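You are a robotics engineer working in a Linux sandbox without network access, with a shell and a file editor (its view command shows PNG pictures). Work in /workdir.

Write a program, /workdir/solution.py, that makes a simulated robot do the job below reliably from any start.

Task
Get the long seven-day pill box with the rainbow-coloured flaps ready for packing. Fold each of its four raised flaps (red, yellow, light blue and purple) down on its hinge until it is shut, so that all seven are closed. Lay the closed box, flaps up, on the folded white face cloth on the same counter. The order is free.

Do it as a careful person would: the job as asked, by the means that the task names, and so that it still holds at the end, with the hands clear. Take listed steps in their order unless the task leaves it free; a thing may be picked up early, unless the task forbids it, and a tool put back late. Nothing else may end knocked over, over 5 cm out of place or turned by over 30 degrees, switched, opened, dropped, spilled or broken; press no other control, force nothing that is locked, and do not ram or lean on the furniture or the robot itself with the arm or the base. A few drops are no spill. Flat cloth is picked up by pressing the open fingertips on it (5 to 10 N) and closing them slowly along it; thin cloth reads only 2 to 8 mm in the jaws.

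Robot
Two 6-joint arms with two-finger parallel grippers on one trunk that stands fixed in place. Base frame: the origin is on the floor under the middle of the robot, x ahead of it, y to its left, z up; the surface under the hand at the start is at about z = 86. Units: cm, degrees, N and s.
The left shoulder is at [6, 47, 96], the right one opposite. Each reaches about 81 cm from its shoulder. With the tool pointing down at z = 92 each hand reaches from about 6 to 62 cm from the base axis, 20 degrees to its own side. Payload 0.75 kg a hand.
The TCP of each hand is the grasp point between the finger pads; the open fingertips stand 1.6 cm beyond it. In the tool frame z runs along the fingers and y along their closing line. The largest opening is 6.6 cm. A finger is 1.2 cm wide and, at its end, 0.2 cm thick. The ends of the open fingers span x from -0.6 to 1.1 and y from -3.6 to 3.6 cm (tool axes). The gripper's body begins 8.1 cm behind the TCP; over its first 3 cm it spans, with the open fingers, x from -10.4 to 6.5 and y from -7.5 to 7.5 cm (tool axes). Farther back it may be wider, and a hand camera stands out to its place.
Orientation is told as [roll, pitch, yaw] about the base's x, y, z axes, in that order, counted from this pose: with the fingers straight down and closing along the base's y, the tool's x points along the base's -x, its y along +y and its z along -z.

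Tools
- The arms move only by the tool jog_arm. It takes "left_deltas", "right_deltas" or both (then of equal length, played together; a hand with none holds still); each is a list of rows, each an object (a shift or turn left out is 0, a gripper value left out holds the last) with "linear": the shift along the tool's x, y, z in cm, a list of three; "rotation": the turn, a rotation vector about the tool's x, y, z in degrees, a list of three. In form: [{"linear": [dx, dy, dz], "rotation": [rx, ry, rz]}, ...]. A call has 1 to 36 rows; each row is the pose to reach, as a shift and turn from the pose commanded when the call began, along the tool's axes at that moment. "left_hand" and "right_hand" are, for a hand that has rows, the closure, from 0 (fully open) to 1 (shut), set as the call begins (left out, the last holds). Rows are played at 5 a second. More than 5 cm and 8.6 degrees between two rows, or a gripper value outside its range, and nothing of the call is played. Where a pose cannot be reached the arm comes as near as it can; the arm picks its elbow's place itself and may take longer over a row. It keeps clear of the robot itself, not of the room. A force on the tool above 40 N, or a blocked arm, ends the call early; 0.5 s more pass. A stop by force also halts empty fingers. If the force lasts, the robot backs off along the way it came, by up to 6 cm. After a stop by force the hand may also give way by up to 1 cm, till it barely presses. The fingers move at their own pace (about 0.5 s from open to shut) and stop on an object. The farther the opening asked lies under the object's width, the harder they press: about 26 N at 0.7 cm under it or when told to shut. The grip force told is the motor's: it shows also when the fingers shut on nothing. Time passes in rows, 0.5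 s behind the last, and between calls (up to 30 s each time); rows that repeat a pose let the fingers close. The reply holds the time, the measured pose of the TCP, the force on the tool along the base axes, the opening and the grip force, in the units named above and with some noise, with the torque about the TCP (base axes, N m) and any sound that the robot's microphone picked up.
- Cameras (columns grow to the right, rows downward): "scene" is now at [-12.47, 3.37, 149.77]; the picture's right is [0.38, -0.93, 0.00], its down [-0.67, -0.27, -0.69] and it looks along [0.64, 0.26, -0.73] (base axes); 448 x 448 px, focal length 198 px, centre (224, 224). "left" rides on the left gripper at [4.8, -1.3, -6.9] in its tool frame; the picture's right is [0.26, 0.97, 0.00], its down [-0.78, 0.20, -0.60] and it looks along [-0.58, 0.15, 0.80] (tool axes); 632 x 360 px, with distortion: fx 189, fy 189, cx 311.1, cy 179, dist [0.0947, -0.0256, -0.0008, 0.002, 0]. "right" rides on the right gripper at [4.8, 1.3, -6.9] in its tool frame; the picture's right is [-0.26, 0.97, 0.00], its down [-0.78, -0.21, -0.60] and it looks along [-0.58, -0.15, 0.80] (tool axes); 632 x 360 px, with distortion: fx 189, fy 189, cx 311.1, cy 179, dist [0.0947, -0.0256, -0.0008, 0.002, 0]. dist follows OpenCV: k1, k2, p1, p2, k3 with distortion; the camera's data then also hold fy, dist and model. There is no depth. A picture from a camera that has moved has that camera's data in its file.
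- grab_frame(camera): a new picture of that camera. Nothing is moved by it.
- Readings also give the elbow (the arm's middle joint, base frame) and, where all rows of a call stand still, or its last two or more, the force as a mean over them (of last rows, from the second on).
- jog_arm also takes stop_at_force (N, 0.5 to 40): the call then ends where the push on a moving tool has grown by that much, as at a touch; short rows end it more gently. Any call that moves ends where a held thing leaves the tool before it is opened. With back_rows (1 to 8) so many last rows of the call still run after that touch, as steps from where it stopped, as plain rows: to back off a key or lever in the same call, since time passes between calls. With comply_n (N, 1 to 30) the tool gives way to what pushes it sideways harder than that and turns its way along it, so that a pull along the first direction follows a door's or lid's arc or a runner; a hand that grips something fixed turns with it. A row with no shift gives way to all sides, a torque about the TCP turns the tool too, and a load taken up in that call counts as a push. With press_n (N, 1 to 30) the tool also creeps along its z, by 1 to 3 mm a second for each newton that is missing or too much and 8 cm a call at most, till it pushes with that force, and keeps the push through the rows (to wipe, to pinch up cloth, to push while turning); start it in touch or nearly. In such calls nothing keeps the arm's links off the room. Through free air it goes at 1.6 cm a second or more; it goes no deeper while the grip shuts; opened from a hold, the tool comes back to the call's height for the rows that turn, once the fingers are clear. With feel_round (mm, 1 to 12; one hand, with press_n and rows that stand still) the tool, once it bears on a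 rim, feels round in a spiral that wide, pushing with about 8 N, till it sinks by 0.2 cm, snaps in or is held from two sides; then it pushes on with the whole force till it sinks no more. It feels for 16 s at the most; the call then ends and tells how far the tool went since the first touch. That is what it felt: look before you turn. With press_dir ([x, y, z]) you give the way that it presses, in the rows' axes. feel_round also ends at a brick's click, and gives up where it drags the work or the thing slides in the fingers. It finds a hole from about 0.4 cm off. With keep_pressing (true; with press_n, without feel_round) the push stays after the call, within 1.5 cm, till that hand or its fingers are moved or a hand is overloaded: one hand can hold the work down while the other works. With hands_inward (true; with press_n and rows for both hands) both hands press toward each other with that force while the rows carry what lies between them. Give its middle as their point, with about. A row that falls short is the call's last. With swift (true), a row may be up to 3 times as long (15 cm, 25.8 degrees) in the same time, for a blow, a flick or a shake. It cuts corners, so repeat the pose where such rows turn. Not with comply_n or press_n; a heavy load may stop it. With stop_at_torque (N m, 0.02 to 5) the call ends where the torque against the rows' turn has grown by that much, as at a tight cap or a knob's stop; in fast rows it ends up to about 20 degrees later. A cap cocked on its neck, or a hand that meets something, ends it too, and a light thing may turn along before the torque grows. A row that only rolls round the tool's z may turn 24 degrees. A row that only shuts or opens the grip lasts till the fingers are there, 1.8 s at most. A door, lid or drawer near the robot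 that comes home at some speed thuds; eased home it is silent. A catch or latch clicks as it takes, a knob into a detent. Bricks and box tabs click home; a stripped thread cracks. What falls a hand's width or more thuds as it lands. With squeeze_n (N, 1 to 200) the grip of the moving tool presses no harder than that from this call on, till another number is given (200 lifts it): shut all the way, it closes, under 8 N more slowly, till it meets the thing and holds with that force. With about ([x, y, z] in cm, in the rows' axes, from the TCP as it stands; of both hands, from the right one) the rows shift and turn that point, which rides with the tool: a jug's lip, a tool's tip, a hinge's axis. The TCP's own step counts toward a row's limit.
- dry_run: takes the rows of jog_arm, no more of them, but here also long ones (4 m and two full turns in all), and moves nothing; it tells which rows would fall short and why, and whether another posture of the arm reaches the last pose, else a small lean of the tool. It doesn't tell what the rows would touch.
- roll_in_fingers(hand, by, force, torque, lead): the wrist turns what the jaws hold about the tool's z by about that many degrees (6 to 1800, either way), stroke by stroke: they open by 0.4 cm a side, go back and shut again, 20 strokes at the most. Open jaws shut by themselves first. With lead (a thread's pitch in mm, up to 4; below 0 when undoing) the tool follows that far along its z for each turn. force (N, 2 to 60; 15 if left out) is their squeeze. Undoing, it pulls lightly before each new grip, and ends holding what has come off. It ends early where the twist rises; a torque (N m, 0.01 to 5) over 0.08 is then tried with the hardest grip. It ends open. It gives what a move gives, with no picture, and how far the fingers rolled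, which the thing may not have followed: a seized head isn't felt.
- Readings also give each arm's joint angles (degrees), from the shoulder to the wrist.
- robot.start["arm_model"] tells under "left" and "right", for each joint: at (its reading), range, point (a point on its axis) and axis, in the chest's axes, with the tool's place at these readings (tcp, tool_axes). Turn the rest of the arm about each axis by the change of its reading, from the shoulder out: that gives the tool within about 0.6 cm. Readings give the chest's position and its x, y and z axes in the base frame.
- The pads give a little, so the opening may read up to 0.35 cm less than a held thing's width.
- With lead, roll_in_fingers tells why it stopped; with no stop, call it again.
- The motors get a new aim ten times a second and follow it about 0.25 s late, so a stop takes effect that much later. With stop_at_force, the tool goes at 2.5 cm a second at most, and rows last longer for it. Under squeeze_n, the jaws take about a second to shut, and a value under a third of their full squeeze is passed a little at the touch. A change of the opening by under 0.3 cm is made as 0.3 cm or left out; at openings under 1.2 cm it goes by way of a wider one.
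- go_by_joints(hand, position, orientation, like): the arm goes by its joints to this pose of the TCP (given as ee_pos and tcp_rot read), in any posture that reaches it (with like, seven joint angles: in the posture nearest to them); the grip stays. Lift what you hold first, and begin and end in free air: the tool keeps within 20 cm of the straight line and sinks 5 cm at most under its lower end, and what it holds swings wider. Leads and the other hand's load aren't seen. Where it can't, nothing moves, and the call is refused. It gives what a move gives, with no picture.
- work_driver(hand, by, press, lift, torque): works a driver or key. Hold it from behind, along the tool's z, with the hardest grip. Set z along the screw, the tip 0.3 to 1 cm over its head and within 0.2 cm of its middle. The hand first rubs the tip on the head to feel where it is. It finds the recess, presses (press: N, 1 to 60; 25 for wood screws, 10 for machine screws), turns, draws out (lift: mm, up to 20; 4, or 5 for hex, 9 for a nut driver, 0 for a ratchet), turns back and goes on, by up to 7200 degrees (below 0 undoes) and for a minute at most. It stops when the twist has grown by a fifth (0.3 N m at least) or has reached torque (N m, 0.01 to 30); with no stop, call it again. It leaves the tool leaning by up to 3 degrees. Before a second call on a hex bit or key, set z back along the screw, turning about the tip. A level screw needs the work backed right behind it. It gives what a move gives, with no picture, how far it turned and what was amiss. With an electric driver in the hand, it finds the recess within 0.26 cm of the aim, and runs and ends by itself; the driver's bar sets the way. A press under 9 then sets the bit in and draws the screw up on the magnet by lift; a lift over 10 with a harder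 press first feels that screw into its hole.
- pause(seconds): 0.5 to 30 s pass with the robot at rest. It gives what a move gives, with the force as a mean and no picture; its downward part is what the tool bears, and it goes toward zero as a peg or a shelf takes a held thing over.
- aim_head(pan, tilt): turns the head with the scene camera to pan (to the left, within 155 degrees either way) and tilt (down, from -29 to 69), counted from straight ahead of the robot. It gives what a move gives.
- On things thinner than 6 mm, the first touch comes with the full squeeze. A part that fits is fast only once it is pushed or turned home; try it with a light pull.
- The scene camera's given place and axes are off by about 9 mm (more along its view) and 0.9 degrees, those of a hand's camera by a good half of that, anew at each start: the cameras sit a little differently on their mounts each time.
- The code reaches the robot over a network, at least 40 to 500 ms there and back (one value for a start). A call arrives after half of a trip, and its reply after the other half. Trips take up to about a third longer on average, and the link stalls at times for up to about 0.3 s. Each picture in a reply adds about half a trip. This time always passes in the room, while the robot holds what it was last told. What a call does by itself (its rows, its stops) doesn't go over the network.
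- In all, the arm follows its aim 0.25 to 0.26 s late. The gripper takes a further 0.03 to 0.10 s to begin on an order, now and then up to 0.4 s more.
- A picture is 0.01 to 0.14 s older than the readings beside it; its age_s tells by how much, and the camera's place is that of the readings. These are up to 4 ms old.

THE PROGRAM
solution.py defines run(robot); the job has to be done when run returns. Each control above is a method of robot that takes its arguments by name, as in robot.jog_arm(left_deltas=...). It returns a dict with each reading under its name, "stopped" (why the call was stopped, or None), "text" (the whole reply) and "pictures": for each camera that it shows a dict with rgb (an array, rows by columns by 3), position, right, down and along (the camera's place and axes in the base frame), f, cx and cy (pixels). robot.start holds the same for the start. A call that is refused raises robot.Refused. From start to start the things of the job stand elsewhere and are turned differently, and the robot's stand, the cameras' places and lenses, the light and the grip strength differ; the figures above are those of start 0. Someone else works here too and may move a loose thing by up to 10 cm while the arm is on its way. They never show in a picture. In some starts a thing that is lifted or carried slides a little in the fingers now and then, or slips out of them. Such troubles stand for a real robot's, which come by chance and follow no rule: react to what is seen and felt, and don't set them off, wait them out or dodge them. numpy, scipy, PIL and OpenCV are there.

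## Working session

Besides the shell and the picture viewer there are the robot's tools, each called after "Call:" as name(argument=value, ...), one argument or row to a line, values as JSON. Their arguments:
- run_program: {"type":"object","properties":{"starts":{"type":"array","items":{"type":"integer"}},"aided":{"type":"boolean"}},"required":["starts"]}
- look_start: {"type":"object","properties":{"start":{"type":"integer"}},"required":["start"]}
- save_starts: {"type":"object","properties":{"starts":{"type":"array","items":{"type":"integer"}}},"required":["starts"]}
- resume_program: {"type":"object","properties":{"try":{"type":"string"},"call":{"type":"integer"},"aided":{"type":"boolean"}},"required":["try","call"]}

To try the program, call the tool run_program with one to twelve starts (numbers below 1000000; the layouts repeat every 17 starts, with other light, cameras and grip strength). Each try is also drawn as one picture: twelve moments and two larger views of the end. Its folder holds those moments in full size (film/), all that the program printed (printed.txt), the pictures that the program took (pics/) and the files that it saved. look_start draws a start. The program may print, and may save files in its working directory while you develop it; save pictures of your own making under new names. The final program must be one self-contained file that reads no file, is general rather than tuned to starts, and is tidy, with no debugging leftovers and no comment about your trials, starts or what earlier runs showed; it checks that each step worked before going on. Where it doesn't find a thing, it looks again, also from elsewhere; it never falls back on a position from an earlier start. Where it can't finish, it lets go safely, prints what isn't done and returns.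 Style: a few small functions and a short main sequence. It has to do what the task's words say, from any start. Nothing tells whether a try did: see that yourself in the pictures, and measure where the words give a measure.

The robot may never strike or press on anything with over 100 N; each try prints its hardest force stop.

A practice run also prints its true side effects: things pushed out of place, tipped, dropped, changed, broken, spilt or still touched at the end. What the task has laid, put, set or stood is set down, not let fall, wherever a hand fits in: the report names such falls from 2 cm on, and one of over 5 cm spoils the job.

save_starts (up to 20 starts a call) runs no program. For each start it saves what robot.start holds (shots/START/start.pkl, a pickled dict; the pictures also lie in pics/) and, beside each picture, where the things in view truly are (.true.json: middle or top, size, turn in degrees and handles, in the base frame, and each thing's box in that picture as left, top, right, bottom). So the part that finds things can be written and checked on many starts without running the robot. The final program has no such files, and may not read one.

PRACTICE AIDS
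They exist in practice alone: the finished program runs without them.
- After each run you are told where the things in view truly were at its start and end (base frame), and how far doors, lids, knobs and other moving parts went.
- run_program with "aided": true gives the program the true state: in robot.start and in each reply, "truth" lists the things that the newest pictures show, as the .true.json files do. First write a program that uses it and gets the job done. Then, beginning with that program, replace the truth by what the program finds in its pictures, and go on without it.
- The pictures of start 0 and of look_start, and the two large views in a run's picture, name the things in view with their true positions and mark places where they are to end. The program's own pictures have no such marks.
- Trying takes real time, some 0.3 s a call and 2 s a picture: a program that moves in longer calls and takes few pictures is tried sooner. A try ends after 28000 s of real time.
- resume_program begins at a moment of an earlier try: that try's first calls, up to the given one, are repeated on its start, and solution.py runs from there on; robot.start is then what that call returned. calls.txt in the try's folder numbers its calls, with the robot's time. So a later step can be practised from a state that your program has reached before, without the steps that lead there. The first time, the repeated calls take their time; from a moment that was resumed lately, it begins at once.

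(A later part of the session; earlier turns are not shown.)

```bash
cd /workdir && cat dev/main.py
```

```text
"""Shuts the flaps of the seven-day pill box and lays the box on the folded face cloth.

Lengths are in cm and angles in degrees. A pose is [x, y, z, roll, pitch, yaw] of a hand's fingertips.
The box's own x runs from the red flap to the purple one, and its hinges are on its +y side.
"""
import itertools
from collections import namedtuple
from contextlib import suppress

import cv2
import numpy as np
from scipy.optimize import least_squares
from scipy.spatial.transform import Rotation

COUNTER = 86.0
CLOTH_HALF, CLOTH_THICKNESS = np.array([12.0, 6.0]), 1.0
BOX_HALF, BOX_TOP = np.array([9.2, 2.1]), 2.55
FLAP_X = 2.6 * np.arange(-3, 4)
HINGE = np.array([0.0, 2.1, 2.3])
FLAP_PARTS = [[(-1.2, 1.2), (-4.2, 0.05), (0.0, 0.25)], [(-0.7, 0.7), (-4.56, -4.1), (0.04, 0.2)]]
FLAP_COLOURS = {  # lowest hue, highest hue, least saturation
    'red': (-18, 15, 0.42), 'orange': (15, 45, 0.52), 'yellow': (45, 80, 0.48), 'green': (95, 165, 0.33),
    'light blue': (178, 218, 0.36), 'dark blue': (222, 265, 0.35), 'purple': (268, 338, 0.33)}
RAISED = np.isin(list(FLAP_COLOURS), ['red', 'yellow', 'light blue', 'purple'])
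SHUT = 10.0  # the largest angle at which a flap counts as shut

# Points of a hand, along the tool's axes from the TCP
TIP = np.array([0.4, 0.0, 1.4])
WRIST = np.array([0.0, 0.0, -20.0])
HAND_CORNERS = np.array([[-10.4, 3, -9], [-10.4, -3, -9], [6.5, 3, -8], [6.5, -3, -8],
                         [3.5, 7.5, -9], [3.5, -7.5, -9], [-3.5, 7.5, -9], [-3.5, -7.5, -9]])
FINGER_OUTLINE = np.array([[1.37, 4.2, -0.73], [0.89, 3.3, 1.32], [-0.05, 3.3, 1.32], [-0.72, 3.46, -0.73]])

REACH, MOST_STRAIN = 57.5, 2.2  # from shoulder to wrist, and by how much a pose may pass it
SQUEEZE = 14  # N
CLEAR_X, PARKED_Y, TRAVEL_Z = 20.0, 38.0, COUNTER + 16
HOVER, GRIP_HEIGHT, LIFT = 9.5, 0.8, 4.6
BEHIND = 6.3  # from the box's middle line to where the fingers come down behind a raised flap
SHORT_OF_MIDDLE = 1.0  # keeps the hand off what stands behind the cloth
ROUNDS = 16

CELL = 0.5  # of the counter's plan
GRID = np.stack(np.meshgrid(np.arange(10, 66, CELL), np.arange(-62, 52, CELL), [0.0], indexing='ij'), -1)[:, :, 0]

Place = namedtuple('Place', 'centre yaw')  # the middle of a thing's underside, and the heading of its long axis
Scene = namedtuple('Scene', 'box cloth clutter')
Grip = namedtuple('Grip', 'yaw lean offset')  # the hand's yaw on the box, its lean and its way from the middle
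Plan = namedtuple('Plan', 'arm take put goal')


class Setback(Exception):
    """A step did not work: the hands draw back and the counter is looked over again."""


# Geometry

def turn(roll, pitch, yaw):
    return Rotation.from_euler('xyz', [roll, pitch, yaw], degrees=True).as_matrix()


def tool_axes(pose):
    return turn(*pose[3:]) * [-1, 1, -1]


def wrap(angle, period=360):
    return (angle + period / 2) % period - period / 2


def lattice(*values):
    return np.array(list(itertools.product(*values)))


def at_height(pose, z):
    return np.r_[pose[:2], z, pose[3:]]


def point_of(place, local):
    return place.centre + np.asarray(local) @ turn(0, 0, place.yaw).T


def seen_from(place, point):
    return (point - place.centre) @ turn(0, 0, place.yaw)


def alike(place, other, distance, angle):
    """Whether two places of a long thing agree, whichever way round it lies."""
    return np.hypot(*(place.centre - other.centre)[:2]) < distance and abs(wrap(place.yaw - other.yaw, 180)) < angle


def over_cloth(cloth, points, margin=0.0):
    return (np.abs(seen_from(cloth, points)[..., :2]) < CLOTH_HALF + margin).all(-1)


def lies_on(box, cloth):
    return over_cloth(cloth, point_of(box, lattice(*np.outer(BOX_HALF, [-1, 1]), [0]))).all()


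# Seeing

class View:
    """A picture and its camera."""

    def __init__(self, picture, shift=0.0):
        self.rgb, self.f = picture['rgb'], picture['f']
        self.origin = np.array(picture['position'], float) + shift
        self.axes = np.array([picture['right'], picture['down'], picture['along']], float).T
        self.lens = np.array([[self.f, 0, picture['cx']], [0, picture.get('fy', self.f), picture['cy']], [0, 0, 1.0]])
        self.dist = np.array(picture.get('dist', np.zeros(5)), float)

    def rays(self, points):
        local = (points - self.origin) @ self.axes
        return local[..., :2] / np.maximum(local[..., 2:], 0.3)

    def pixels(self, points):
        rays = self.rays(points)
        r2 = np.minimum((rays ** 2).sum(-1, keepdims=True), 3.5)
        bent = rays * (1 + self.dist[0] * r2 + self.dist[1] * r2 ** 2)
        return (bent * self.lens.diagonal()[:2] + self.lens[:2, 2] - 0.5).astype(np.float32)

    def rays_of(self, pixels):
        if not len(pixels):
            return np.zeros((0, 2))
        return cv2.undistortPoints(pixels.reshape(-1, 1, 2) + 0.5, self.lens, self.dist).reshape(-1, 2)

    def plan(self, image, height):
        """The image as seen from straight above, for things at that height."""
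        return cv2.remap(image.astype(np.float32), self.pixels(GRID + [0, 0, height]), None, cv2.INTER_LINEAR)


def patch_mean(plan, yaw, centre, half):
    """For a thing at each cell of the plan, turned by yaw: the mean over a rectangle given in its own axes."""
    cells = np.stack(np.mgrid[-32:33, -32:33], -1) * CELL @ turn(0, 0, yaw)[:2, :2]
    kernel = np.clip((half - np.abs(cells - centre)) / CELL + 0.5, 0, 1).prod(-1)
    return cv2.filter2D(plan, -1, (kernel / kernel.sum()).astype(np.float32), borderType=cv2.BORDER_CONSTANT)


def best_place(score_at, yaws, height):
    """The best score over all cells and headings, and where it is."""
    coarse = max(yaws, key=lambda yaw: score_at(yaw).max())
    score, yaw = max(((score_at(yaw), yaw) for yaw in coarse + np.arange(-5, 6)), key=lambda s: s[0].max())
    return score.max(), Place(GRID.reshape(-1, 3)[score.argmax()] + [0, 0, height], yaw)


def flap_masks(view):
    smooth = cv2.GaussianBlur(view.rgb.astype(np.float32) / 255, (0, 0), 0.6)
    hue, saturation, value = cv2.split(cv2.cvtColor(smooth, cv2.COLOR_RGB2HSV))
    hue = (hue + 20) % 360 - 20
    hue = np.where((hue > 15) & (hue < 60), hue + 12 * (1 - value), hue)  # yellow turns orange in the shade
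    return [(hue >= low) & (hue < high) & (saturation > least) & (saturation * value > 0.11)
            for low, high, least in FLAP_COLOURS.values()]


def find_box(view, height):
    """The place of the rainbow row of flaps, some of which may stand up, or None."""
    masks = flap_masks(view)
    low, high = ([view.plan(mask, height + z) for mask in masks] for z in (BOX_TOP, 5.0))

    def flap_score(i, yaw):
        share = patch_mean(low[i], yaw, [FLAP_X[i], 0], [1.2, 2.2]).clip(0)
        if not RAISED[i]:
            return np.sqrt(share)
        return 0.5 * np.sqrt(np.maximum(share, patch_mean(high[i], yaw, [FLAP_X[i], 2.6], [1.2, 0.8])))

    score, box = best_place(lambda yaw: sum(flap_score(i, yaw) for i in range(7)), range(-180, 180, 10), height)
    DEBUG['box'] = score
    return box if score > 1.4 else None


def counter_colour(view):
    """The picture's colours over that of the counter, as logarithms."""
    light = np.log(cv2.GaussianBlur(view.rgb.astype(np.float32), (0, 0), 0.7) + 4)
    middle = (np.abs(GRID[..., :2] - [38, -10]) < [10, 25]).all(-1)
    return light - np.median(view.plan(light, COUNTER)[middle], axis=0)


def past_box(view, box):
    """A plan that is 1 wherever the box, raised flaps and all, does not hide the counter."""
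    on_the_way = np.array([view.origin + part * (GRID + [0, 0, COUNTER] - view.origin) for part in (1.0, 0.95, 0.9)])
    return np.float32((np.abs(seen_from(box, on_the_way)[..., :2]) > BOX_HALF + 1.8).any(-1).all(0))


def find_cloth(view, box):
    """The place of a rectangle of the cloth's size that is whiter than what lies round it, or None."""
    visible = past_box(view, box)
    white = visible * view.plan(np.clip(counter_colour(view)[..., 2] / 0.5, 0, 1), COUNTER + CLOTH_THICKNESS / 2)

    def whiteness(yaw, centre, half, if_hidden):
        return (patch_mean(white, yaw, centre, half) + 0.1 * if_hidden) / (patch_mean(visible, yaw, centre, half) + 0.1)

    def score_at(yaw):
        steps = [whiteness(yaw, side * (CLOTH_HALF - 0.75), half, 0.75)
                 - whiteness(yaw, side * (CLOTH_HALF + 0.75), half, 0.25)
                 for outward, half in (([1, 0], [0.75, 5.5]), ([0, 1], [11.5, 0.75]))
                 for side in np.outer([1, -1], outward)]
        return (steps[0] + steps[1]) / 2 + 2 * np.minimum(steps[2], steps[3])

    score, cloth = best_place(score_at, range(-90, 90, 6), COUNTER + CLOTH_THICKNESS)
    DEBUG['cloth'] = score
    return cloth if score > 0.9 else None


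def find_clutter(view, box):
    """A plan that is 1 wherever there is something other than bare counter or the box."""
    colour = view.plan(counter_colour(view), COUNTER)
    return past_box(view, box) * ((np.ptp(colour, axis=-1) > 0.13) | (colour.mean(-1) > 0.4) | (colour.mean(-1) < -0.7))


def camera_error(view, pose):
    """How well the open fingers' outline is found, and the hand camera's shift (tool axes) that puts it there."""
    light = np.log(np.clip(cv2.GaussianBlur(view.rgb.max(2).astype(np.float32), (0, 0), 1.0), 15, 120))
    best = np.zeros(3)
    for step, gap in ((0.2, 3.0), (0.04, 1.5)):
        shifts = best + step * lattice(*[range(-9, 10)] * 3)
        score = 0
        for side, part in itertools.product((-1, 1), np.linspace(0.05, 0.95, 10)):
            line = view.pixels(pose[:3] + (FINGER_OUTLINE * [1, side, 1] - TIP - shifts[:, None]) @ tool_axes(pose).T)
            along = np.diff(line, axis=1)
            across = side * gap * along[..., ::-1] * [-1, 1] / np.linalg.norm(along, axis=2, keepdims=True)
            outer, inner = (cv2.remap(light, np.float32(line[:, :-1] + part * along + aside), None, cv2.INTER_LINEAR)
                            for aside in (across, -across))
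            score = score + np.tanh(outer - inner).mean(1) / 20
        best = shifts[score.argmax()]
    return score.max(), best


def flap_outlines(view):
    """For each flap, the rays to the rim of its colour, but for where the fingers or the picture's edge cut it."""
    hidden = cv2.dilate(np.uint8(view.rgb.max(2) < 30), np.ones((7, 7), np.uint8)) > 0
    hidden[:2] = hidden[-2:] = hidden[:, :2] = hidden[:, -2:] = True
    outlines = []
    for mask in flap_masks(view):
        rims = cv2.findContours(np.uint8(mask), cv2.RETR_EXTERNAL, cv2.CHAIN_APPROX_NONE)[0]
        pixels = np.concatenate([np.zeros((0, 2), int)] + [rim[::2, 0] for rim in rims if len(rim) > 16])
        outlines.append(view.rays_of(pixels[~hidden[pixels[:, 1], pixels[:, 0]]]))
    return outlines


def outside(points, corners):
    """How far points lie outside the convex hull of corners; below zero inside."""
    hull = corners[cv2.convexHull(np.float32(corners), returnPoints=False)[:, 0]]
    normals = (np.roll(hull, -1, 0) - hull)[:, ::-1] * [1, -1]
    normals /= np.linalg.norm(normals, axis=1, keepdims=True) + 1e-9
    return (points @ normals.T - (hull * normals).sum(1)).max(1)


def fit_box(view, tips, box):
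    """Fits the flaps' shapes to a hand picture. Gives the support, the box's place and the angles (nan: unseen).

    The unknowns are the place (4), the hand's unread tilt about its fingertips (2) and the angles (7).
    """
    outlines = flap_outlines(view)

    def misfit(x, flap, angle, rays):
        parts = [HINGE + [FLAP_X[flap], 0, 0] + lattice(*part) @ turn(-angle, 0, 0).T for part in FLAP_PARTS]
        parts = [tips + (point_of(Place(x[:3], x[3]), part) - tips) @ turn(x[4], x[5], 0).T for part in parts]
        return view.f * np.min([outside(rays, view.rays(part)) for part in parts], 0) + 0.8

    def least_angles(x, blur, step, share):
        """For each flap, the least angle whose fit has that share of the best one's."""
        scores = np.array([[(1 / (1 + (misfit(x, i, angle, rays) / blur) ** 2)).sum() for angle in range(0, 126, step)]
                           for i, rays in enumerate(outlines)])
        return 1.0 * step * (scores >= share * scores.max(1, keepdims=True)).argmax(1)

    def residuals(x, near, angles, blur):
        errors = np.concatenate([misfit(x, i, x[6 + i], rays) for i, rays in enumerate(near)]) * 1.5 / blur
        stiffness = np.where(angles == 0, 3.0, 0.1)
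        return np.r_[np.sign(errors) * np.sqrt(np.log1p(errors ** 2)) * blur / 1.5,
                     2 * (x[2] - box.centre[2]), 0.5 * x[4:6], stiffness * (x[6:] - angles)]

    x = np.r_[box.centre, box.yaw, np.zeros(9)]
    for blur in (10.0, 4.0, 1.5):
        angles = least_angles(x, blur, 5, 1.0)
        angles[angles <= 15] = 0
        x[6:] = angles
        near = [rays[np.abs(misfit(x, i, angles[i], rays)) < 3 * blur] for i, rays in enumerate(outlines)]
        x = least_squares(residuals, x, x_scale=[1] * 3 + [5] * 3 + [20] * 7, max_nfev=12, args=(near, angles, blur)).x
    angles = least_angles(x, 1.5, 2, 0.92)
    support = np.array([(np.abs(misfit(x, i, angles[i], rays)) < 1.5).sum() for i, rays in enumerate(outlines)])
    DEBUG['fit'] = (x, support, [len(o) for o in outlines], angles)
    return support.sum(), Place(x[:3], x[3]), np.where(support >= 20, angles, np.nan)


# The robot

class Head:
    """The scene camera, with what the hand cameras have told of its error."""

    def __init__(self, robot):
        self.robot, self.shift = robot, np.zeros(3)

    def look(self, pan, tilt):
        self.robot.aim_head(pan=pan, tilt=tilt)
        return View(self.robot.grab_frame(camera='scene')['pictures']['scene'], self.shift)

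    def true_up(self, box, seen):
        """Takes over where a hand has seen the box, and gives the correction. A large one calls for a new survey."""
        miss = (seen.centre - box.centre) * [1, 1, 0]
        if np.linalg.norm(miss) < 6:
            self.shift = self.shift + miss
        if not alike(seen, box, 2.5, 15):
            raise Setback('the box is not where the head saw it')
        return miss


class Arm:
    """One arm, with the pose last commanded and its newest readings."""

    def __init__(self, robot, side):
        self.robot, self.side, self.readings = robot, side, robot.start
        self.sign = 1 if side == 'left' else -1
        self.aim = self.pose(0)
        self.calibration = camera_error(View(robot.start['pictures'][side]), self.aim)

    def pose(self, near_yaw=None):
        pose = np.r_[self.readings[self.side + '_ee_pos'], self.readings[self.side + '_tcp_rot']].astype(float)
        pose[:3] += tool_axes(pose) @ TIP
        near_yaw = self.aim[5] if near_yaw is None else near_yaw
        pose[5] = near_yaw + wrap(pose[5] - near_yaw)
        return pose

    def width(self):
        return self.readings[self.side + '_width']

    def holds_box(self):
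        return 3.6 < self.width() < 5.2 and self.readings[self.side + '_gripper_force'] > 2

    def strain(self, pose):
        """How far a pose lies beyond the arm's reach or its wrist's turn; 0 where it is within them."""
        wrist = pose[:3] + tool_axes(pose) @ (WRIST - TIP) - [6, 47 * self.sign, 96]
        twist = abs(pose[5] - np.degrees(np.arctan2(wrist[1], wrist[0])))
        return max(0, np.linalg.norm(wrist) - REACH) + max(0, twist - 160) / 5

    def row(self, pose):
        start, end = tool_axes(self.aim), tool_axes(pose)
        return {'linear': (start.T @ (pose[:3] - self.aim[:3] - (end - start) @ TIP)).tolist(),
                'rotation': Rotation.from_matrix(start.T @ end).as_rotvec(degrees=True).tolist()}

    def move(self, *poses, step=2.5, closure=None):
        """Goes straight from pose to pose."""
        path = [self.aim]
        for pose in poses:
            change = np.abs(pose - path[-1])
            rows = int(max(np.linalg.norm(change[:3]) / step, change[3:].sum() / 7)) + 1
            path += list(np.linspace(path[-1], pose, rows + 1)[1:])
        options = {} if closure is None else {self.side + '_hand': closure, 'squeeze_n': SQUEEZE}
        for first in range(1, len(path), 24):
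            part = path[first:first + 24]
            self.readings = self.robot.jog_arm(**{self.side + '_deltas': [self.row(pose) for pose in part]}, **options)
            self.aim = part[-1]
            if self.readings['stopped'] or np.linalg.norm((self.pose() - self.aim)[:3]) > 6:
                self.aim = self.pose()
                raise Setback(f"the {self.side} arm did not get there ({self.readings['stopped'] or 'it fell short'})")

    def settle(self, pose, step=1.5):
        """Goes to a pose and makes up for what the soft joints leave. Gives the distance that remains."""
        self.move(pose, step=step)
        for _ in range(2):
            error = (pose - self.pose()) * [1, 1, 1, 0, 0, 0]
            if np.linalg.norm(error) > 0.3:
                self.move(pose + np.clip(self.aim - pose + error, -1.2, 1.2))
        return np.linalg.norm((pose - self.pose())[:3])

    def set_fingers(self, closure):
        self.move(*[self.aim] * 6, closure=closure)

    def go_over(self, pose):
        """Goes to a pose over the counter, fingers open. A parked hand turns first and comes in from the front."""
        if self.strain(pose) > MOST_STRAIN + 0.6:
            raise Setback(f'the box is out of reach of the {self.side} arm')
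        self.move(*([self.gate(pose)] if self.aim[0] <= CLEAR_X else []), pose, step=3.0, closure=0.0)

    def gate(self, pose):
        """The pose over the counter's front, clear of what stands on it, by which a hand comes and goes."""
        return np.r_[CLEAR_X, self.sign * max(self.sign * pose[1], 8), TRAVEL_Z, 0, 0, pose[5]]

    def park(self, aside):
        """Sets down what it holds, rises, draws back to the counter's front and goes out of the scene camera's way."""
        parked = np.array([CLEAR_X, self.sign * aside, TRAVEL_Z, 0, 0, 0])
        if np.allclose(self.aim, parked):
            return
        if self.holds_box():
            self.move(at_height(self.aim, COUNTER + GRIP_HEIGHT), step=0.8)
        if self.aim[2] < COUNTER + HOVER - 1:
            self.set_fingers(0.0)
            self.move(at_height(self.aim, COUNTER + HOVER + 2), step=1.5)
        self.move(self.gate(self.aim), parked, step=3.5, closure=0.0)
        # Rows count from the last command, which a stop leaves unknown; this call names it outright.
        self.readings = self.robot.go_by_joints(
            hand=self.side, position=(parked[:3] - tool_axes(parked) @ TIP).tolist(), orientation=[0, 0, 0],
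            like=self.readings[self.side + '_joint angles'])

    def look(self):
        """A picture of the hand camera, whose place is trued up by the open fingers that it shows."""
        picture = self.robot.grab_frame(camera=self.side)['pictures'][self.side]
        if self.width() > 6.4:
            self.calibration = max(self.calibration, camera_error(View(picture), self.pose()), key=lambda c: c[0])
        return View(picture, tool_axes(self.pose()) @ self.calibration[1])


# Planning

def grip_pose(box, grip, height, aside=0.0):
    """The hand across the box, leaning along it; aside is toward the hinges."""
    along = turn(0, 0, grip.yaw) @ [grip.offset, 0, 0]
    return np.r_[point_of(box, [0, aside, height]) + along, 0, grip.lean, grip.yaw]


def lined_up(grip, place):
    return grip._replace(yaw=grip.yaw + wrap(place.yaw - grip.yaw, 180))


def lowest_grip(scene, grip):
    """The least height for the fingertips. One that comes down over the cloth must stay above it, or it pinches it."""
    tips = np.array([grip_pose(scene.box, grip, 0, aside)[:3] for aside in (-3.5, 3.5)])
    return scene.cloth.centre[2] + 0.9 if over_cloth(scene.cloth, tips, 1.2).any() else COUNTER


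def free_spots(clutter, yaw):
    """The places between the arms and near the counter's front where the box, at that heading, has the most room."""
    cost = 100 * patch_mean(clutter, yaw, [0, 0], BOX_HALF + [2.5, 3]) + 15 * patch_mean(clutter, yaw, [0, 0], [9, 14])
    cost = (cost + 0.5 * np.abs(GRID[..., 0] - 30) + 100 * (np.abs(GRID[..., 1]) > 3))[::2, ::2]
    return [Place(cell + [0, 0, COUNTER], yaw) for cell in GRID[::2, ::2][cost < cost.min() + 1]]


def grips(arm, place, lean, offset):
    """The grips at a place that the arm can reach, each with a cost that grows as the hand nears the things behind."""
    for half_turns in range(-2, 3):
        grip = Grip(wrap(place.yaw, 180) + 180 * half_turns, lean, offset)
        pose = grip_pose(place, grip, HOVER)
        if arm.strain(pose) < MOST_STRAIN:
            depth = (pose[:3] + (HAND_CORNERS - TIP) @ tool_axes(pose).T)[:, 0].max()
            yield grip, depth + 3 * arm.strain(pose) ** 2 + 0.4 * abs(offset) + max(0.025 * lean, -0.3 * lean)


def plan_carry(arms, box, goals):
    """The best way for one hand to bring the box to one of the goals, or None."""
    plans = []
    for arm, lean, offset, goal in itertools.product(arms, (-15, 0, 10, 20), (-2.6, 0, 2.6), goals):
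        takes, puts = grips(arm, box, lean, offset), grips(arm, goal, lean, offset)
        for (take, take_cost), (put, put_cost) in itertools.product(takes, puts):
            twist = abs(take.yaw - put.yaw)
            if twist < 150:
                cost = take_cost + put_cost + 0.03 * twist + 0.3 * abs(goal.centre[1])
                plans.append((cost, Plan(arm, take, put, goal)))
    return min(plans, key=lambda plan: plan[0])[1] if plans else None


def fold_pose(arm, box, along, aside, height):
    """The shut fingers at a point of the box. They lean toward the robot and swing from a wrist behind the hinges."""
    roll = 2.6 * (BEHIND - aside) * arm.sign
    return np.r_[point_of(box, [along, aside, height]), roll, 22, wrap(box.yaw, 180) - 180 * arm.sign]


# Steps

def survey(head, arms):
    """Parks the hands and finds the box, the cloth and what else is on the counter."""
    for aside, pan, tilt in ((PARKED_Y, 0, 50), (PARKED_Y + 10, -20, 45), (PARKED_Y + 10, 20, 55)):
        for arm in arms:
            arm.park(aside)
        view = head.look(pan, tilt)
        box = find_box(view, COUNTER)
        cloth = box and find_cloth(view, box)
        if cloth and over_cloth(cloth, box.centre):
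            box = find_box(view, cloth.centre[2])
        if box and cloth:
            NOTE('survey', box, cloth, DEBUG['box'], DEBUG['cloth'], head.shift)
            return Scene(box, cloth, find_clutter(view, box))
    raise Setback(f"the {'cloth' if box else 'pill box'} is not to be seen")


def inspect(arm, box, pose, within=3.5):
    """Looks at the box from a pose over it. Gives its place and the angles of its flaps."""
    arm.go_over(pose)
    view = arm.look()
    fits = [fit_box(view, arm.pose()[:3], guess) for guess in (box, find_box(view, box.centre[2])) if guess]
    _, seen, angles = max(fits, key=lambda fit: fit[0])
    NOTE('inspect', seen, angles, [f[0] for f in fits], DEBUG['box'], DEBUG['fit'][0][4:6])
    if np.isfinite(angles).sum() < 3 or not alike(seen, box, within, 15):
        raise Setback('the box is no longer where it was seen')
    return seen, angles


def pick_up(arm, box, grip, lowest):
    """Comes down round the box, wide of the raised flaps, looks again and takes it by its long sides."""
    grip = lined_up(grip, box)
    arm.move(grip_pose(box, grip, HOVER - 0.5, 0.7), grip_pose(box, grip, 4.5, 0.7), step=1.5)
    box, _ = inspect(arm, box, arm.aim)
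    grip = lined_up(grip, box)
    arm.settle(grip_pose(box, grip, 3.6, -0.15))
    held = grip_pose(box, grip, max(GRIP_HEIGHT, lowest - box.centre[2]), -0.15)
    if arm.settle(held) > 0.9:
        raise Setback('the fingers did not get down beside the box')
    arm.set_fingers(1.0)
    NOTE('gripped', lowest, held, arm.pose() - held, arm.width(), arm.readings[arm.side + '_gripper_force'])
    if not arm.holds_box():
        raise Setback('the grip missed the box')
    return box, held


def set_down(arm, end):
    """Brings the held box down to where the grip pose is end, lets go and rises."""
    arm.move(at_height(arm.aim, end[2] + 2.0), step=0.8)
    arm.settle(at_height(end, end[2] + 0.8), step=0.8)
    way_down = arm.pose()[2] - end[2] + 0.4
    arm.move(at_height(arm.aim, arm.aim[2] - way_down), step=0.4)
    NOTE('set', arm.pose() - end, arm.width(), arm.readings[arm.side + '_wrist_force'])
    arm.set_fingers(0.0)
    arm.move(at_height(end, end[2] + HOVER + 1.2), step=1.5)


def carry(head, scene, arm, take, put, goal):
    """Carries the box low over the counter and sets it down. Gives where it should now be."""
    NOTE('plan', arm.side, take, put, goal)
    seen, _ = inspect(arm, scene.box, grip_pose(scene.box, take, HOVER, 0.7), within=6)
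    goal = Place(goal.centre + head.true_up(scene.box, seen), goal.yaw)
    seen, held = pick_up(arm, seen, take, lowest_grip(scene, take))
    end = grip_pose(goal, put, held[2] - scene.box.centre[2])
    lifted, before = (at_height(pose, held[2] + LIFT) for pose in (held, end - [2, 0, 0, 0, 0, 0]))
    arm.move(at_height(arm.aim, arm.aim[2] + 1), lifted, step=1.0)
    arm.move(lifted + (before - lifted) * [0.3, 0.3, 0, 0, 0, 0], before, step=1.5)
    NOTE('carried', arm.pose() - before, arm.width())
    if not arm.holds_box():
        raise Setback('the box slipped out of the fingers')
    set_down(arm, end)
    return Place(goal.centre, seen.yaw + end[5] - held[5])


def inspect_flaps(arm, box, along, within=3.5):
    """Looks at the box with the hand turned as it is for folding."""
    return inspect(arm, box, fold_pose(arm, box, along, 0.5, HOVER + 0.5), within)


def fold_flap(arm, box, flap):
    """Pushes a flap over from behind with the shut fingers, along its arc, and presses it down."""
    def at(aside, height):
        return fold_pose(arm, box, FLAP_X[flap], aside, height)

    arm.move(at(BEHIND, HOVER), step=1.0, closure=1.0)
    arm.move(at(BEHIND, 5.0), at(1.8, 5.0), at(0.3, 4.2), at(-0.4, 3.2), at(-0.4, BOX_TOP - 1.2), step=0.9)
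    NOTE('pressed', flap, seen_from(box, arm.pose()[:3]), arm.readings[arm.side + '_wrist_force'])
    arm.move(at(0.0, HOVER + 3), step=2.3)


def fold_flaps(head, arms, box):
    """Shuts the flaps with the hand on the hinges' side, the nearest first, till a look shows none raised."""
    ahead = 1 if abs(wrap(box.yaw)) < 90 else -1
    arm = next(arm for arm in arms if arm.sign == ahead)
    seen, angles = inspect_flaps(arm, box, 2.0 * ahead, within=6)
    head.true_up(box, seen)
    to_do, pressed = RAISED | (angles > SHUT), np.zeros(7, bool)
    for _ in range(3):
        for flap in np.flatnonzero(to_do)[::ahead]:
            seen, _ = inspect_flaps(arm, seen, 0.7 * FLAP_X[flap])
            fold_flap(arm, seen, flap)
            pressed[flap] = True
        seen, angles = inspect_flaps(arm, seen, 2.0 * ahead)
        to_do = (angles > SHUT) | (np.isnan(angles) & ~pressed)
        if not to_do.any():
            return
    raise Setback('a flap does not stay shut')


def bring_to_front(head, arms, scene):
    """Sets the box down between the arms, pointing away from the robot or, failing that, turned as it can be."""
    for yaw in (0, scene.box.yaw):
        plan = plan_carry(arms, scene.box, free_spots(scene.clutter, yaw))
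        if plan:
            return carry(head, scene, *plan)
    raise Setback('no hand reaches the box')


def lay_on_cloth(head, scene, plan):
    """Carries the box to the cloth and tells whether its flaps are still shut; one that seems up gets a second look."""
    box = carry(head, scene, *plan)
    angles = np.full(7, np.nan)
    for aside in (0.0, 2.0):
        pose = grip_pose(box, plan.put._replace(lean=30), HOVER + 1.5) - [0, aside, 0, 0, 0, 0]
        angles = np.fmin(angles, inspect(plan.arm, box, pose)[1])
        if not (angles > SHUT).any():
            return True
    return False


def run(robot):
    head, arms = Head(robot), [Arm(robot, 'left'), Arm(robot, 'right')]
    shut = laid = False
    for _ in range(ROUNDS):
        try:
            box, cloth, clutter = scene = survey(head, arms)
            laid = laid and lies_on(box, cloth)
            if laid:
                print('All seven flaps are shut and the box lies on the cloth.')
                return
            to_cloth = shut and plan_carry(arms, box, [Place(cloth.centre - [SHORT_OF_MIDDLE, 0, 0], cloth.yaw)])
            if to_cloth:
                laid = shut = lay_on_cloth(head, scene, to_cloth)
            elif shut or not any(alike(box, spot, 2, 12) for spot in free_spots(clutter, 0)):
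                bring_to_front(head, arms, scene)
            else:
                fold_flaps(head, arms, box)
                shut = True
        except (Setback, robot.Refused) as why:
            print(f'Looking again, as {why}.')
            NOTE('SETBACK', why)
    for arm in arms:
        with suppress(Setback, robot.Refused):
            arm.park(PARKED_Y)
    print(f"Not done: {'' if shut else 'shutting the flaps and '}laying the box on the cloth.")


DEBUG = {}
np.set_printoptions(precision=1, suppress=True, linewidth=200)
def NOTE(*a):
    def f(v):
        if isinstance(v, Place): return f'({v.centre[0]:.1f},{v.centre[1]:.1f},{v.centre[2]:.1f}|{v.yaw:.0f})'
        if isinstance(v, Grip): return f'G({v.yaw:.0f},{v.lean},{v.offset})'
        if isinstance(v, (float, np.floating)): return f'{v:.1f}'
        if isinstance(v, list): return str(np.array(v))
        return str(v)
    print(*map(f, a), file=open('notes.txt', 'a') if DEBUG.get('file') else None)
```

```bash
cd /workdir && cat dev/clean.py dev/ed.py dev/wrap.py dev/t23.py; ls; ls dev
```

```text
import re
t=open('/workdir/dev/main.py').read()
t=t[:t.index('\n\nDEBUG = {}')]
t=''.join(l for l in t.splitlines(True) if not re.match(r'\s*(NOTE\(|DEBUG\[)',l))
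open('/workdir/solution.py','w').write(t.rstrip('\n')+'\n')
import re
class Src:
    def __init__(s): s.t=open('/workdir/dev/main.py').read()
    def fn(s,name,new):
        m=re.search(r'^def '+name+r'\(.*?(?=^\n\n(?:def |class |# |DEBUG))',s.t,re.S|re.M)
        s.t=s.t[:m.start()]+new.strip('\n')+'\n'+s.t[m.end():]
    def rep(s,a,b):
        assert a in s.t,a
        s.t=s.t.replace(a,b)
    def save(s): open('/workdir/dev/main.py','w').write(s.t)


_run = run
def run(robot):
    import pickle
    DEBUG['file'] = 1
    log = [('start', {}, robot.start)]
    class Spy:
        start, Refused = robot.start, robot.Refused
        def __getattr__(self, name):
            def call(**kw):
                reply = getattr(robot, name)(**kw)
                log.append((name, kw, reply))
                if reply.get('stopped'): print('   STOP', len(log) - 1, reply['stopped'])
                return reply
            return call
    try: _run(Spy())
    finally: pickle.dump(log, open('log.pkl', 'wb'))
import sys,glob,pickle,re; sys.path.insert(0,'/workdir/dev')
from main import *
import solution_v1 as old
from multiprocessing import Pool
COL=[(220,30,40),(240,120,20),(240,210,30),(40,180,60),(30,160,220),(50,50,210),(180,40,200)]
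def paint(pic,box,tilt):
    v=View(pic); rgb=np.ascontiguousarray(pic['rgb'].copy())
    def fill(pts,c): cv2.fillConvexPoly(rgb,cv2.convexHull(np.int32(v.pixels(point_of(box,pts))*16)),c,cv2.LINE_AA,4)
    fill(lattice((-9.2,9.2),(-2.1,2.1),(0,2.3)),(170,175,190))
    for x,c in zip(FLAP_X,COL): fill(lattice((x-1.2,x+1.2),(-2.1,2.1),(2.3,2.55)),c)
    return dict(pic,rgb=rgb)
def one(f):
    log=pickle.load(open(f,'rb')); rng=np.random.default_rng(len(f)+len(log)); out=[]
    pics=[r['pictures']['scene'] for n,kw,r in log if n=='grab_frame' and kw['camera']=='scene']
    ref=old.find_cloth(View(pics[0]))
    def err(c): return np.r_[seen_from(ref,c.centre)[:2],wrap(c.yaw-ref.yaw,180)] if c else np.full(3,99.)
    for kind,pic in (('first',pics[0]),('last',pics[-1])):
        v=View(pic); b=find_box(v,86); c=find_cloth(v,b); out.append((kind,DEBUG['cloth'],err(c),err(old.find_cloth(v))))
    for k in range(3):
        b=Place(np.r_[point_of(ref,[rng.uniform(-4,2),rng.uniform(-10,-3),0])[:2],86.3],rng.uniform(-15,15))
        v=View(paint(pics[0],b,0)); c=find_cloth(v,b); out.append(('edge',DEBUG['cloth'],err(c),err(old.find_cloth(v))))
    v=View(pics[0]); b=find_box(v,86); rgb=np.ascontiguousarray(v.rgb.copy())
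    col=np.median(v.plan(v.rgb,86)[40:70,90:120].reshape(-1,3),0)
    cv2.fillConvexPoly(rgb,cv2.convexHull(np.int32(v.pixels(point_of(ref,lattice((-14,13),(-8,8),(-.5,)))))),col.tolist())
    find_cloth(View(dict(pics[0],rgb=rgb)),b); out.append(('none',DEBUG['cloth'],np.zeros(3),np.zeros(3)))
    return out
if __name__=='__main__':
    fs=[f for f in sorted(glob.glob('runs/00[89]*/log.pkl')+glob.glob('runs/010*/log.pkl')) if '009_start110' not in f]
    with Pool(2) as P: res=sum(P.map(one,fs),[])
    for kind in ('first','last','edge','none'):
        r=[x for x in res if x[0]==kind]
        print(kind,len(r),'score',np.round(np.percentile([x[1] for x in r],[0,10,50,100]),2).tolist())
        for j,nm in ((2,'new'),(3,'old')):
            e=np.abs([x[j] for x in r]); ok=e[:,0]<90
            print('   ',nm,'missed',(~ok).sum(),'err 90%',np.percentile(e[ok],90,axis=0),'max',e[ok].max(0))
dev
pics
runs
shots
solution.py
start0
tools_sum.py
base.py
clean.py
e1.py
e2.py
e3.py
ed.py
main.py
mk_resume.py
mont.py
n.sh
p1.py
solution_v1.py
t1.py
t10.py
t11.py
t12.py
t13.py
t2.py
t20.py
t21.py
t22.py
t23.py
t3.py
t4.py
t5.py
t6.py
t7.py
t8.py
t9.py
vis.py
wrap.py
```

```bash
cd /workdir && sed -i 's/return cloth if score > 0.9 else None/return cloth if score > 1.25 else None/' dev/main.py && python dev/clean.py && grep -nE 'NOTE|DEBUG|open\(|pickle' solution.py; awk 'length>120' solution.py; python -m pyflakes solution.py 2>&1 | head; python -c "import solution; print('ok')"; wc solution.py; cp solution.py dev/solution_v2.py; diff dev/solution_v1.py solution.py
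```

```text
python3.13: No module named pyflakes
ok
  598  3652 28227 solution.py
45a46
> Scene = namedtuple('Scene', 'box cloth clutter')
88a90,93
> def over_cloth(cloth, points, margin=0.0):
>     return (np.abs(seen_from(cloth, points)[..., :2]) < CLOTH_HALF + margin).all(-1)
> 
> 
90,91c95
<     corners = point_of(box, lattice(*np.outer(BOX_HALF, [-1, 1]), [0]))
<     return (np.abs(seen_from(cloth, corners)[:, :2]) < CLOTH_HALF).all()
---
>     return over_cloth(cloth, point_of(box, lattice(*np.outer(BOX_HALF, [-1, 1]), [0]))).all()
171c175,181
< def find_cloth(view):
---
> def past_box(view, box):
>     """A plan that is 1 wherever the box, raised flaps and all, does not hide the counter."""
>     on_the_way = np.array([view.origin + part * (GRID + [0, 0, COUNTER] - view.origin) for part in (1.0, 0.95, 0.9)])
>     return np.float32((np.abs(seen_from(box, on_the_way)[..., :2]) > BOX_HALF + 1.8).any(-1).all(0))
> 
> 
> def find_cloth(view, box):
173c183,187
<     white = view.plan(np.clip(counter_colour(view)[..., 2] / 0.5, 0, 1), COUNTER + CLOTH_THICKNESS / 2)
---
>     visible = past_box(view, box)
>     white = visible * view.plan(np.clip(counter_colour(view)[..., 2] / 0.5, 0, 1), COUNTER + CLOTH_THICKNESS / 2)
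> 
>     def whiteness(yaw, centre, half, if_hidden):
>         return (patch_mean(white, yaw, centre, half) + 0.1 * if_hidden) / (patch_mean(visible, yaw, centre, half) + 0.1)
176,180c190,193
<         steps = []
<         for outward, half in (([1, 0], [0.75, 5.5]), ([0, 1], [11.5, 0.75])):
<             for side in np.array([outward, np.negative(outward)]):
<                 inner, outer = (patch_mean(white, yaw, side * (CLOTH_HALF + out), half) for out in (-0.75, 0.75))
<                 steps.append(inner - outer)
---
>         steps = [whiteness(yaw, side * (CLOTH_HALF - 0.75), half, 0.75)
>                  - whiteness(yaw, side * (CLOTH_HALF + 0.75), half, 0.25)
>                  for outward, half in (([1, 0], [0.75, 5.5]), ([0, 1], [11.5, 0.75]))
>                  for side in np.outer([1, -1], outward)]
184c197
<     return cloth if score > 0.9 else None
---
>     return cloth if score > 1.25 else None
190,194c203
<     clutter = (np.ptp(colour, axis=-1) > 0.13) | (colour.mean(-1) > 0.4) | (colour.mean(-1) < -0.7)
<     for part in (1.0, 0.95, 0.9):
<         on_the_way = view.origin + part * (GRID + [0, 0, COUNTER] - view.origin)
<         clutter &= (np.abs(seen_from(box, on_the_way)[..., :2]) > BOX_HALF + 1.8).any(-1)
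<     return np.float32(clutter)
---
>     return past_box(view, box) * ((np.ptp(colour, axis=-1) > 0.13) | (colour.mean(-1) > 0.4) | (colour.mean(-1) < -0.7))
399a409,414
> def lowest_grip(scene, grip):
>     """The least height for the fingertips. One that comes down over the cloth must stay above it, or it pinches it."""
>     tips = np.array([grip_pose(scene.box, grip, 0, aside)[:3] for aside in (-3.5, 3.5)])
>     return scene.cloth.centre[2] + 0.9 if over_cloth(scene.cloth, tips, 1.2).any() else COUNTER
> 
> 
444,445c459,461
<         box, cloth = find_box(view, COUNTER), find_cloth(view)
<         if box and cloth and (np.abs(seen_from(cloth, box.centre)[:2]) < CLOTH_HALF).all():
---
>         box = find_box(view, COUNTER)
>         cloth = box and find_cloth(view, box)
>         if cloth and over_cloth(cloth, box.centre):
448c464
<             return box, cloth, find_clutter(view, box)
---
>             return Scene(box, cloth, find_clutter(view, box))
463c479
< def pick_up(arm, box, grip):
---
> def pick_up(arm, box, grip, lowest):
470,471c486,487
<     miss = arm.settle(grip_pose(box, grip, GRIP_HEIGHT, -0.15))
<     if miss > 0.9:
---
>     held = grip_pose(box, grip, max(GRIP_HEIGHT, lowest - box.centre[2]), -0.15)
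>     if arm.settle(held) > 0.9:
476c492
<     return box, grip
---
>     return box, held
489c505
< def carry(head, box, arm, take, put, goal):
---
> def carry(head, scene, arm, take, put, goal):
491,496c507,511
<     seen, _ = inspect(arm, box, grip_pose(box, take, HOVER, 0.7), within=6)
<     miss = head.true_up(box, seen)
<     seen, take = pick_up(arm, seen, take)
<     goal = Place(goal.centre + miss + [0, 0, seen.centre[2] - box.centre[2]], goal.yaw)
<     lifted, end = grip_pose(seen, take, GRIP_HEIGHT + LIFT), grip_pose(goal, put, GRIP_HEIGHT)
<     before = at_height(end - [2, 0, 0, 0, 0, 0], lifted[2])
---
>     seen, _ = inspect(arm, scene.box, grip_pose(scene.box, take, HOVER, 0.7), within=6)
>     goal = Place(goal.centre + head.true_up(scene.box, seen), goal.yaw)
>     seen, held = pick_up(arm, seen, take, lowest_grip(scene, take))
>     end = grip_pose(goal, put, held[2] - scene.box.centre[2])
>     lifted, before = (at_height(pose, held[2] + LIFT) for pose in (held, end - [2, 0, 0, 0, 0, 0]))
502c517
<     return Place(goal.centre, seen.yaw + put.yaw - take.yaw)
---
>     return Place(goal.centre, seen.yaw + end[5] - held[5])
539c554
< def bring_to_front(head, arms, box, clutter):
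---
> def bring_to_front(head, arms, scene):
541,544c556,560
<     plan = plan_carry(arms, box, free_spots(clutter, 0)) or plan_carry(arms, box, free_spots(clutter, box.yaw))
<     if not plan:
<         raise Setback('no hand reaches the box')
<     carry(head, box, *plan)
---
>     for yaw in (0, scene.box.yaw):
>         plan = plan_carry(arms, scene.box, free_spots(scene.clutter, yaw))
>         if plan:
>             return carry(head, scene, *plan)
>     raise Setback('no hand reaches the box')
547c563
< def lay_on_cloth(head, box, plan):
---
> def lay_on_cloth(head, scene, plan):
549c565
<     box = carry(head, box, *plan)
---
>     box = carry(head, scene, *plan)
564c580
<             box, cloth, clutter = survey(head, arms)
---
>             box, cloth, clutter = scene = survey(head, arms)
571c587
<                 laid = shut = lay_on_cloth(head, box, to_cloth)
---
>                 laid = shut = lay_on_cloth(head, scene, to_cloth)
573c589
<                 bring_to_front(head, arms, box, clutter)
---
>                 bring_to_front(head, arms, scene)
```

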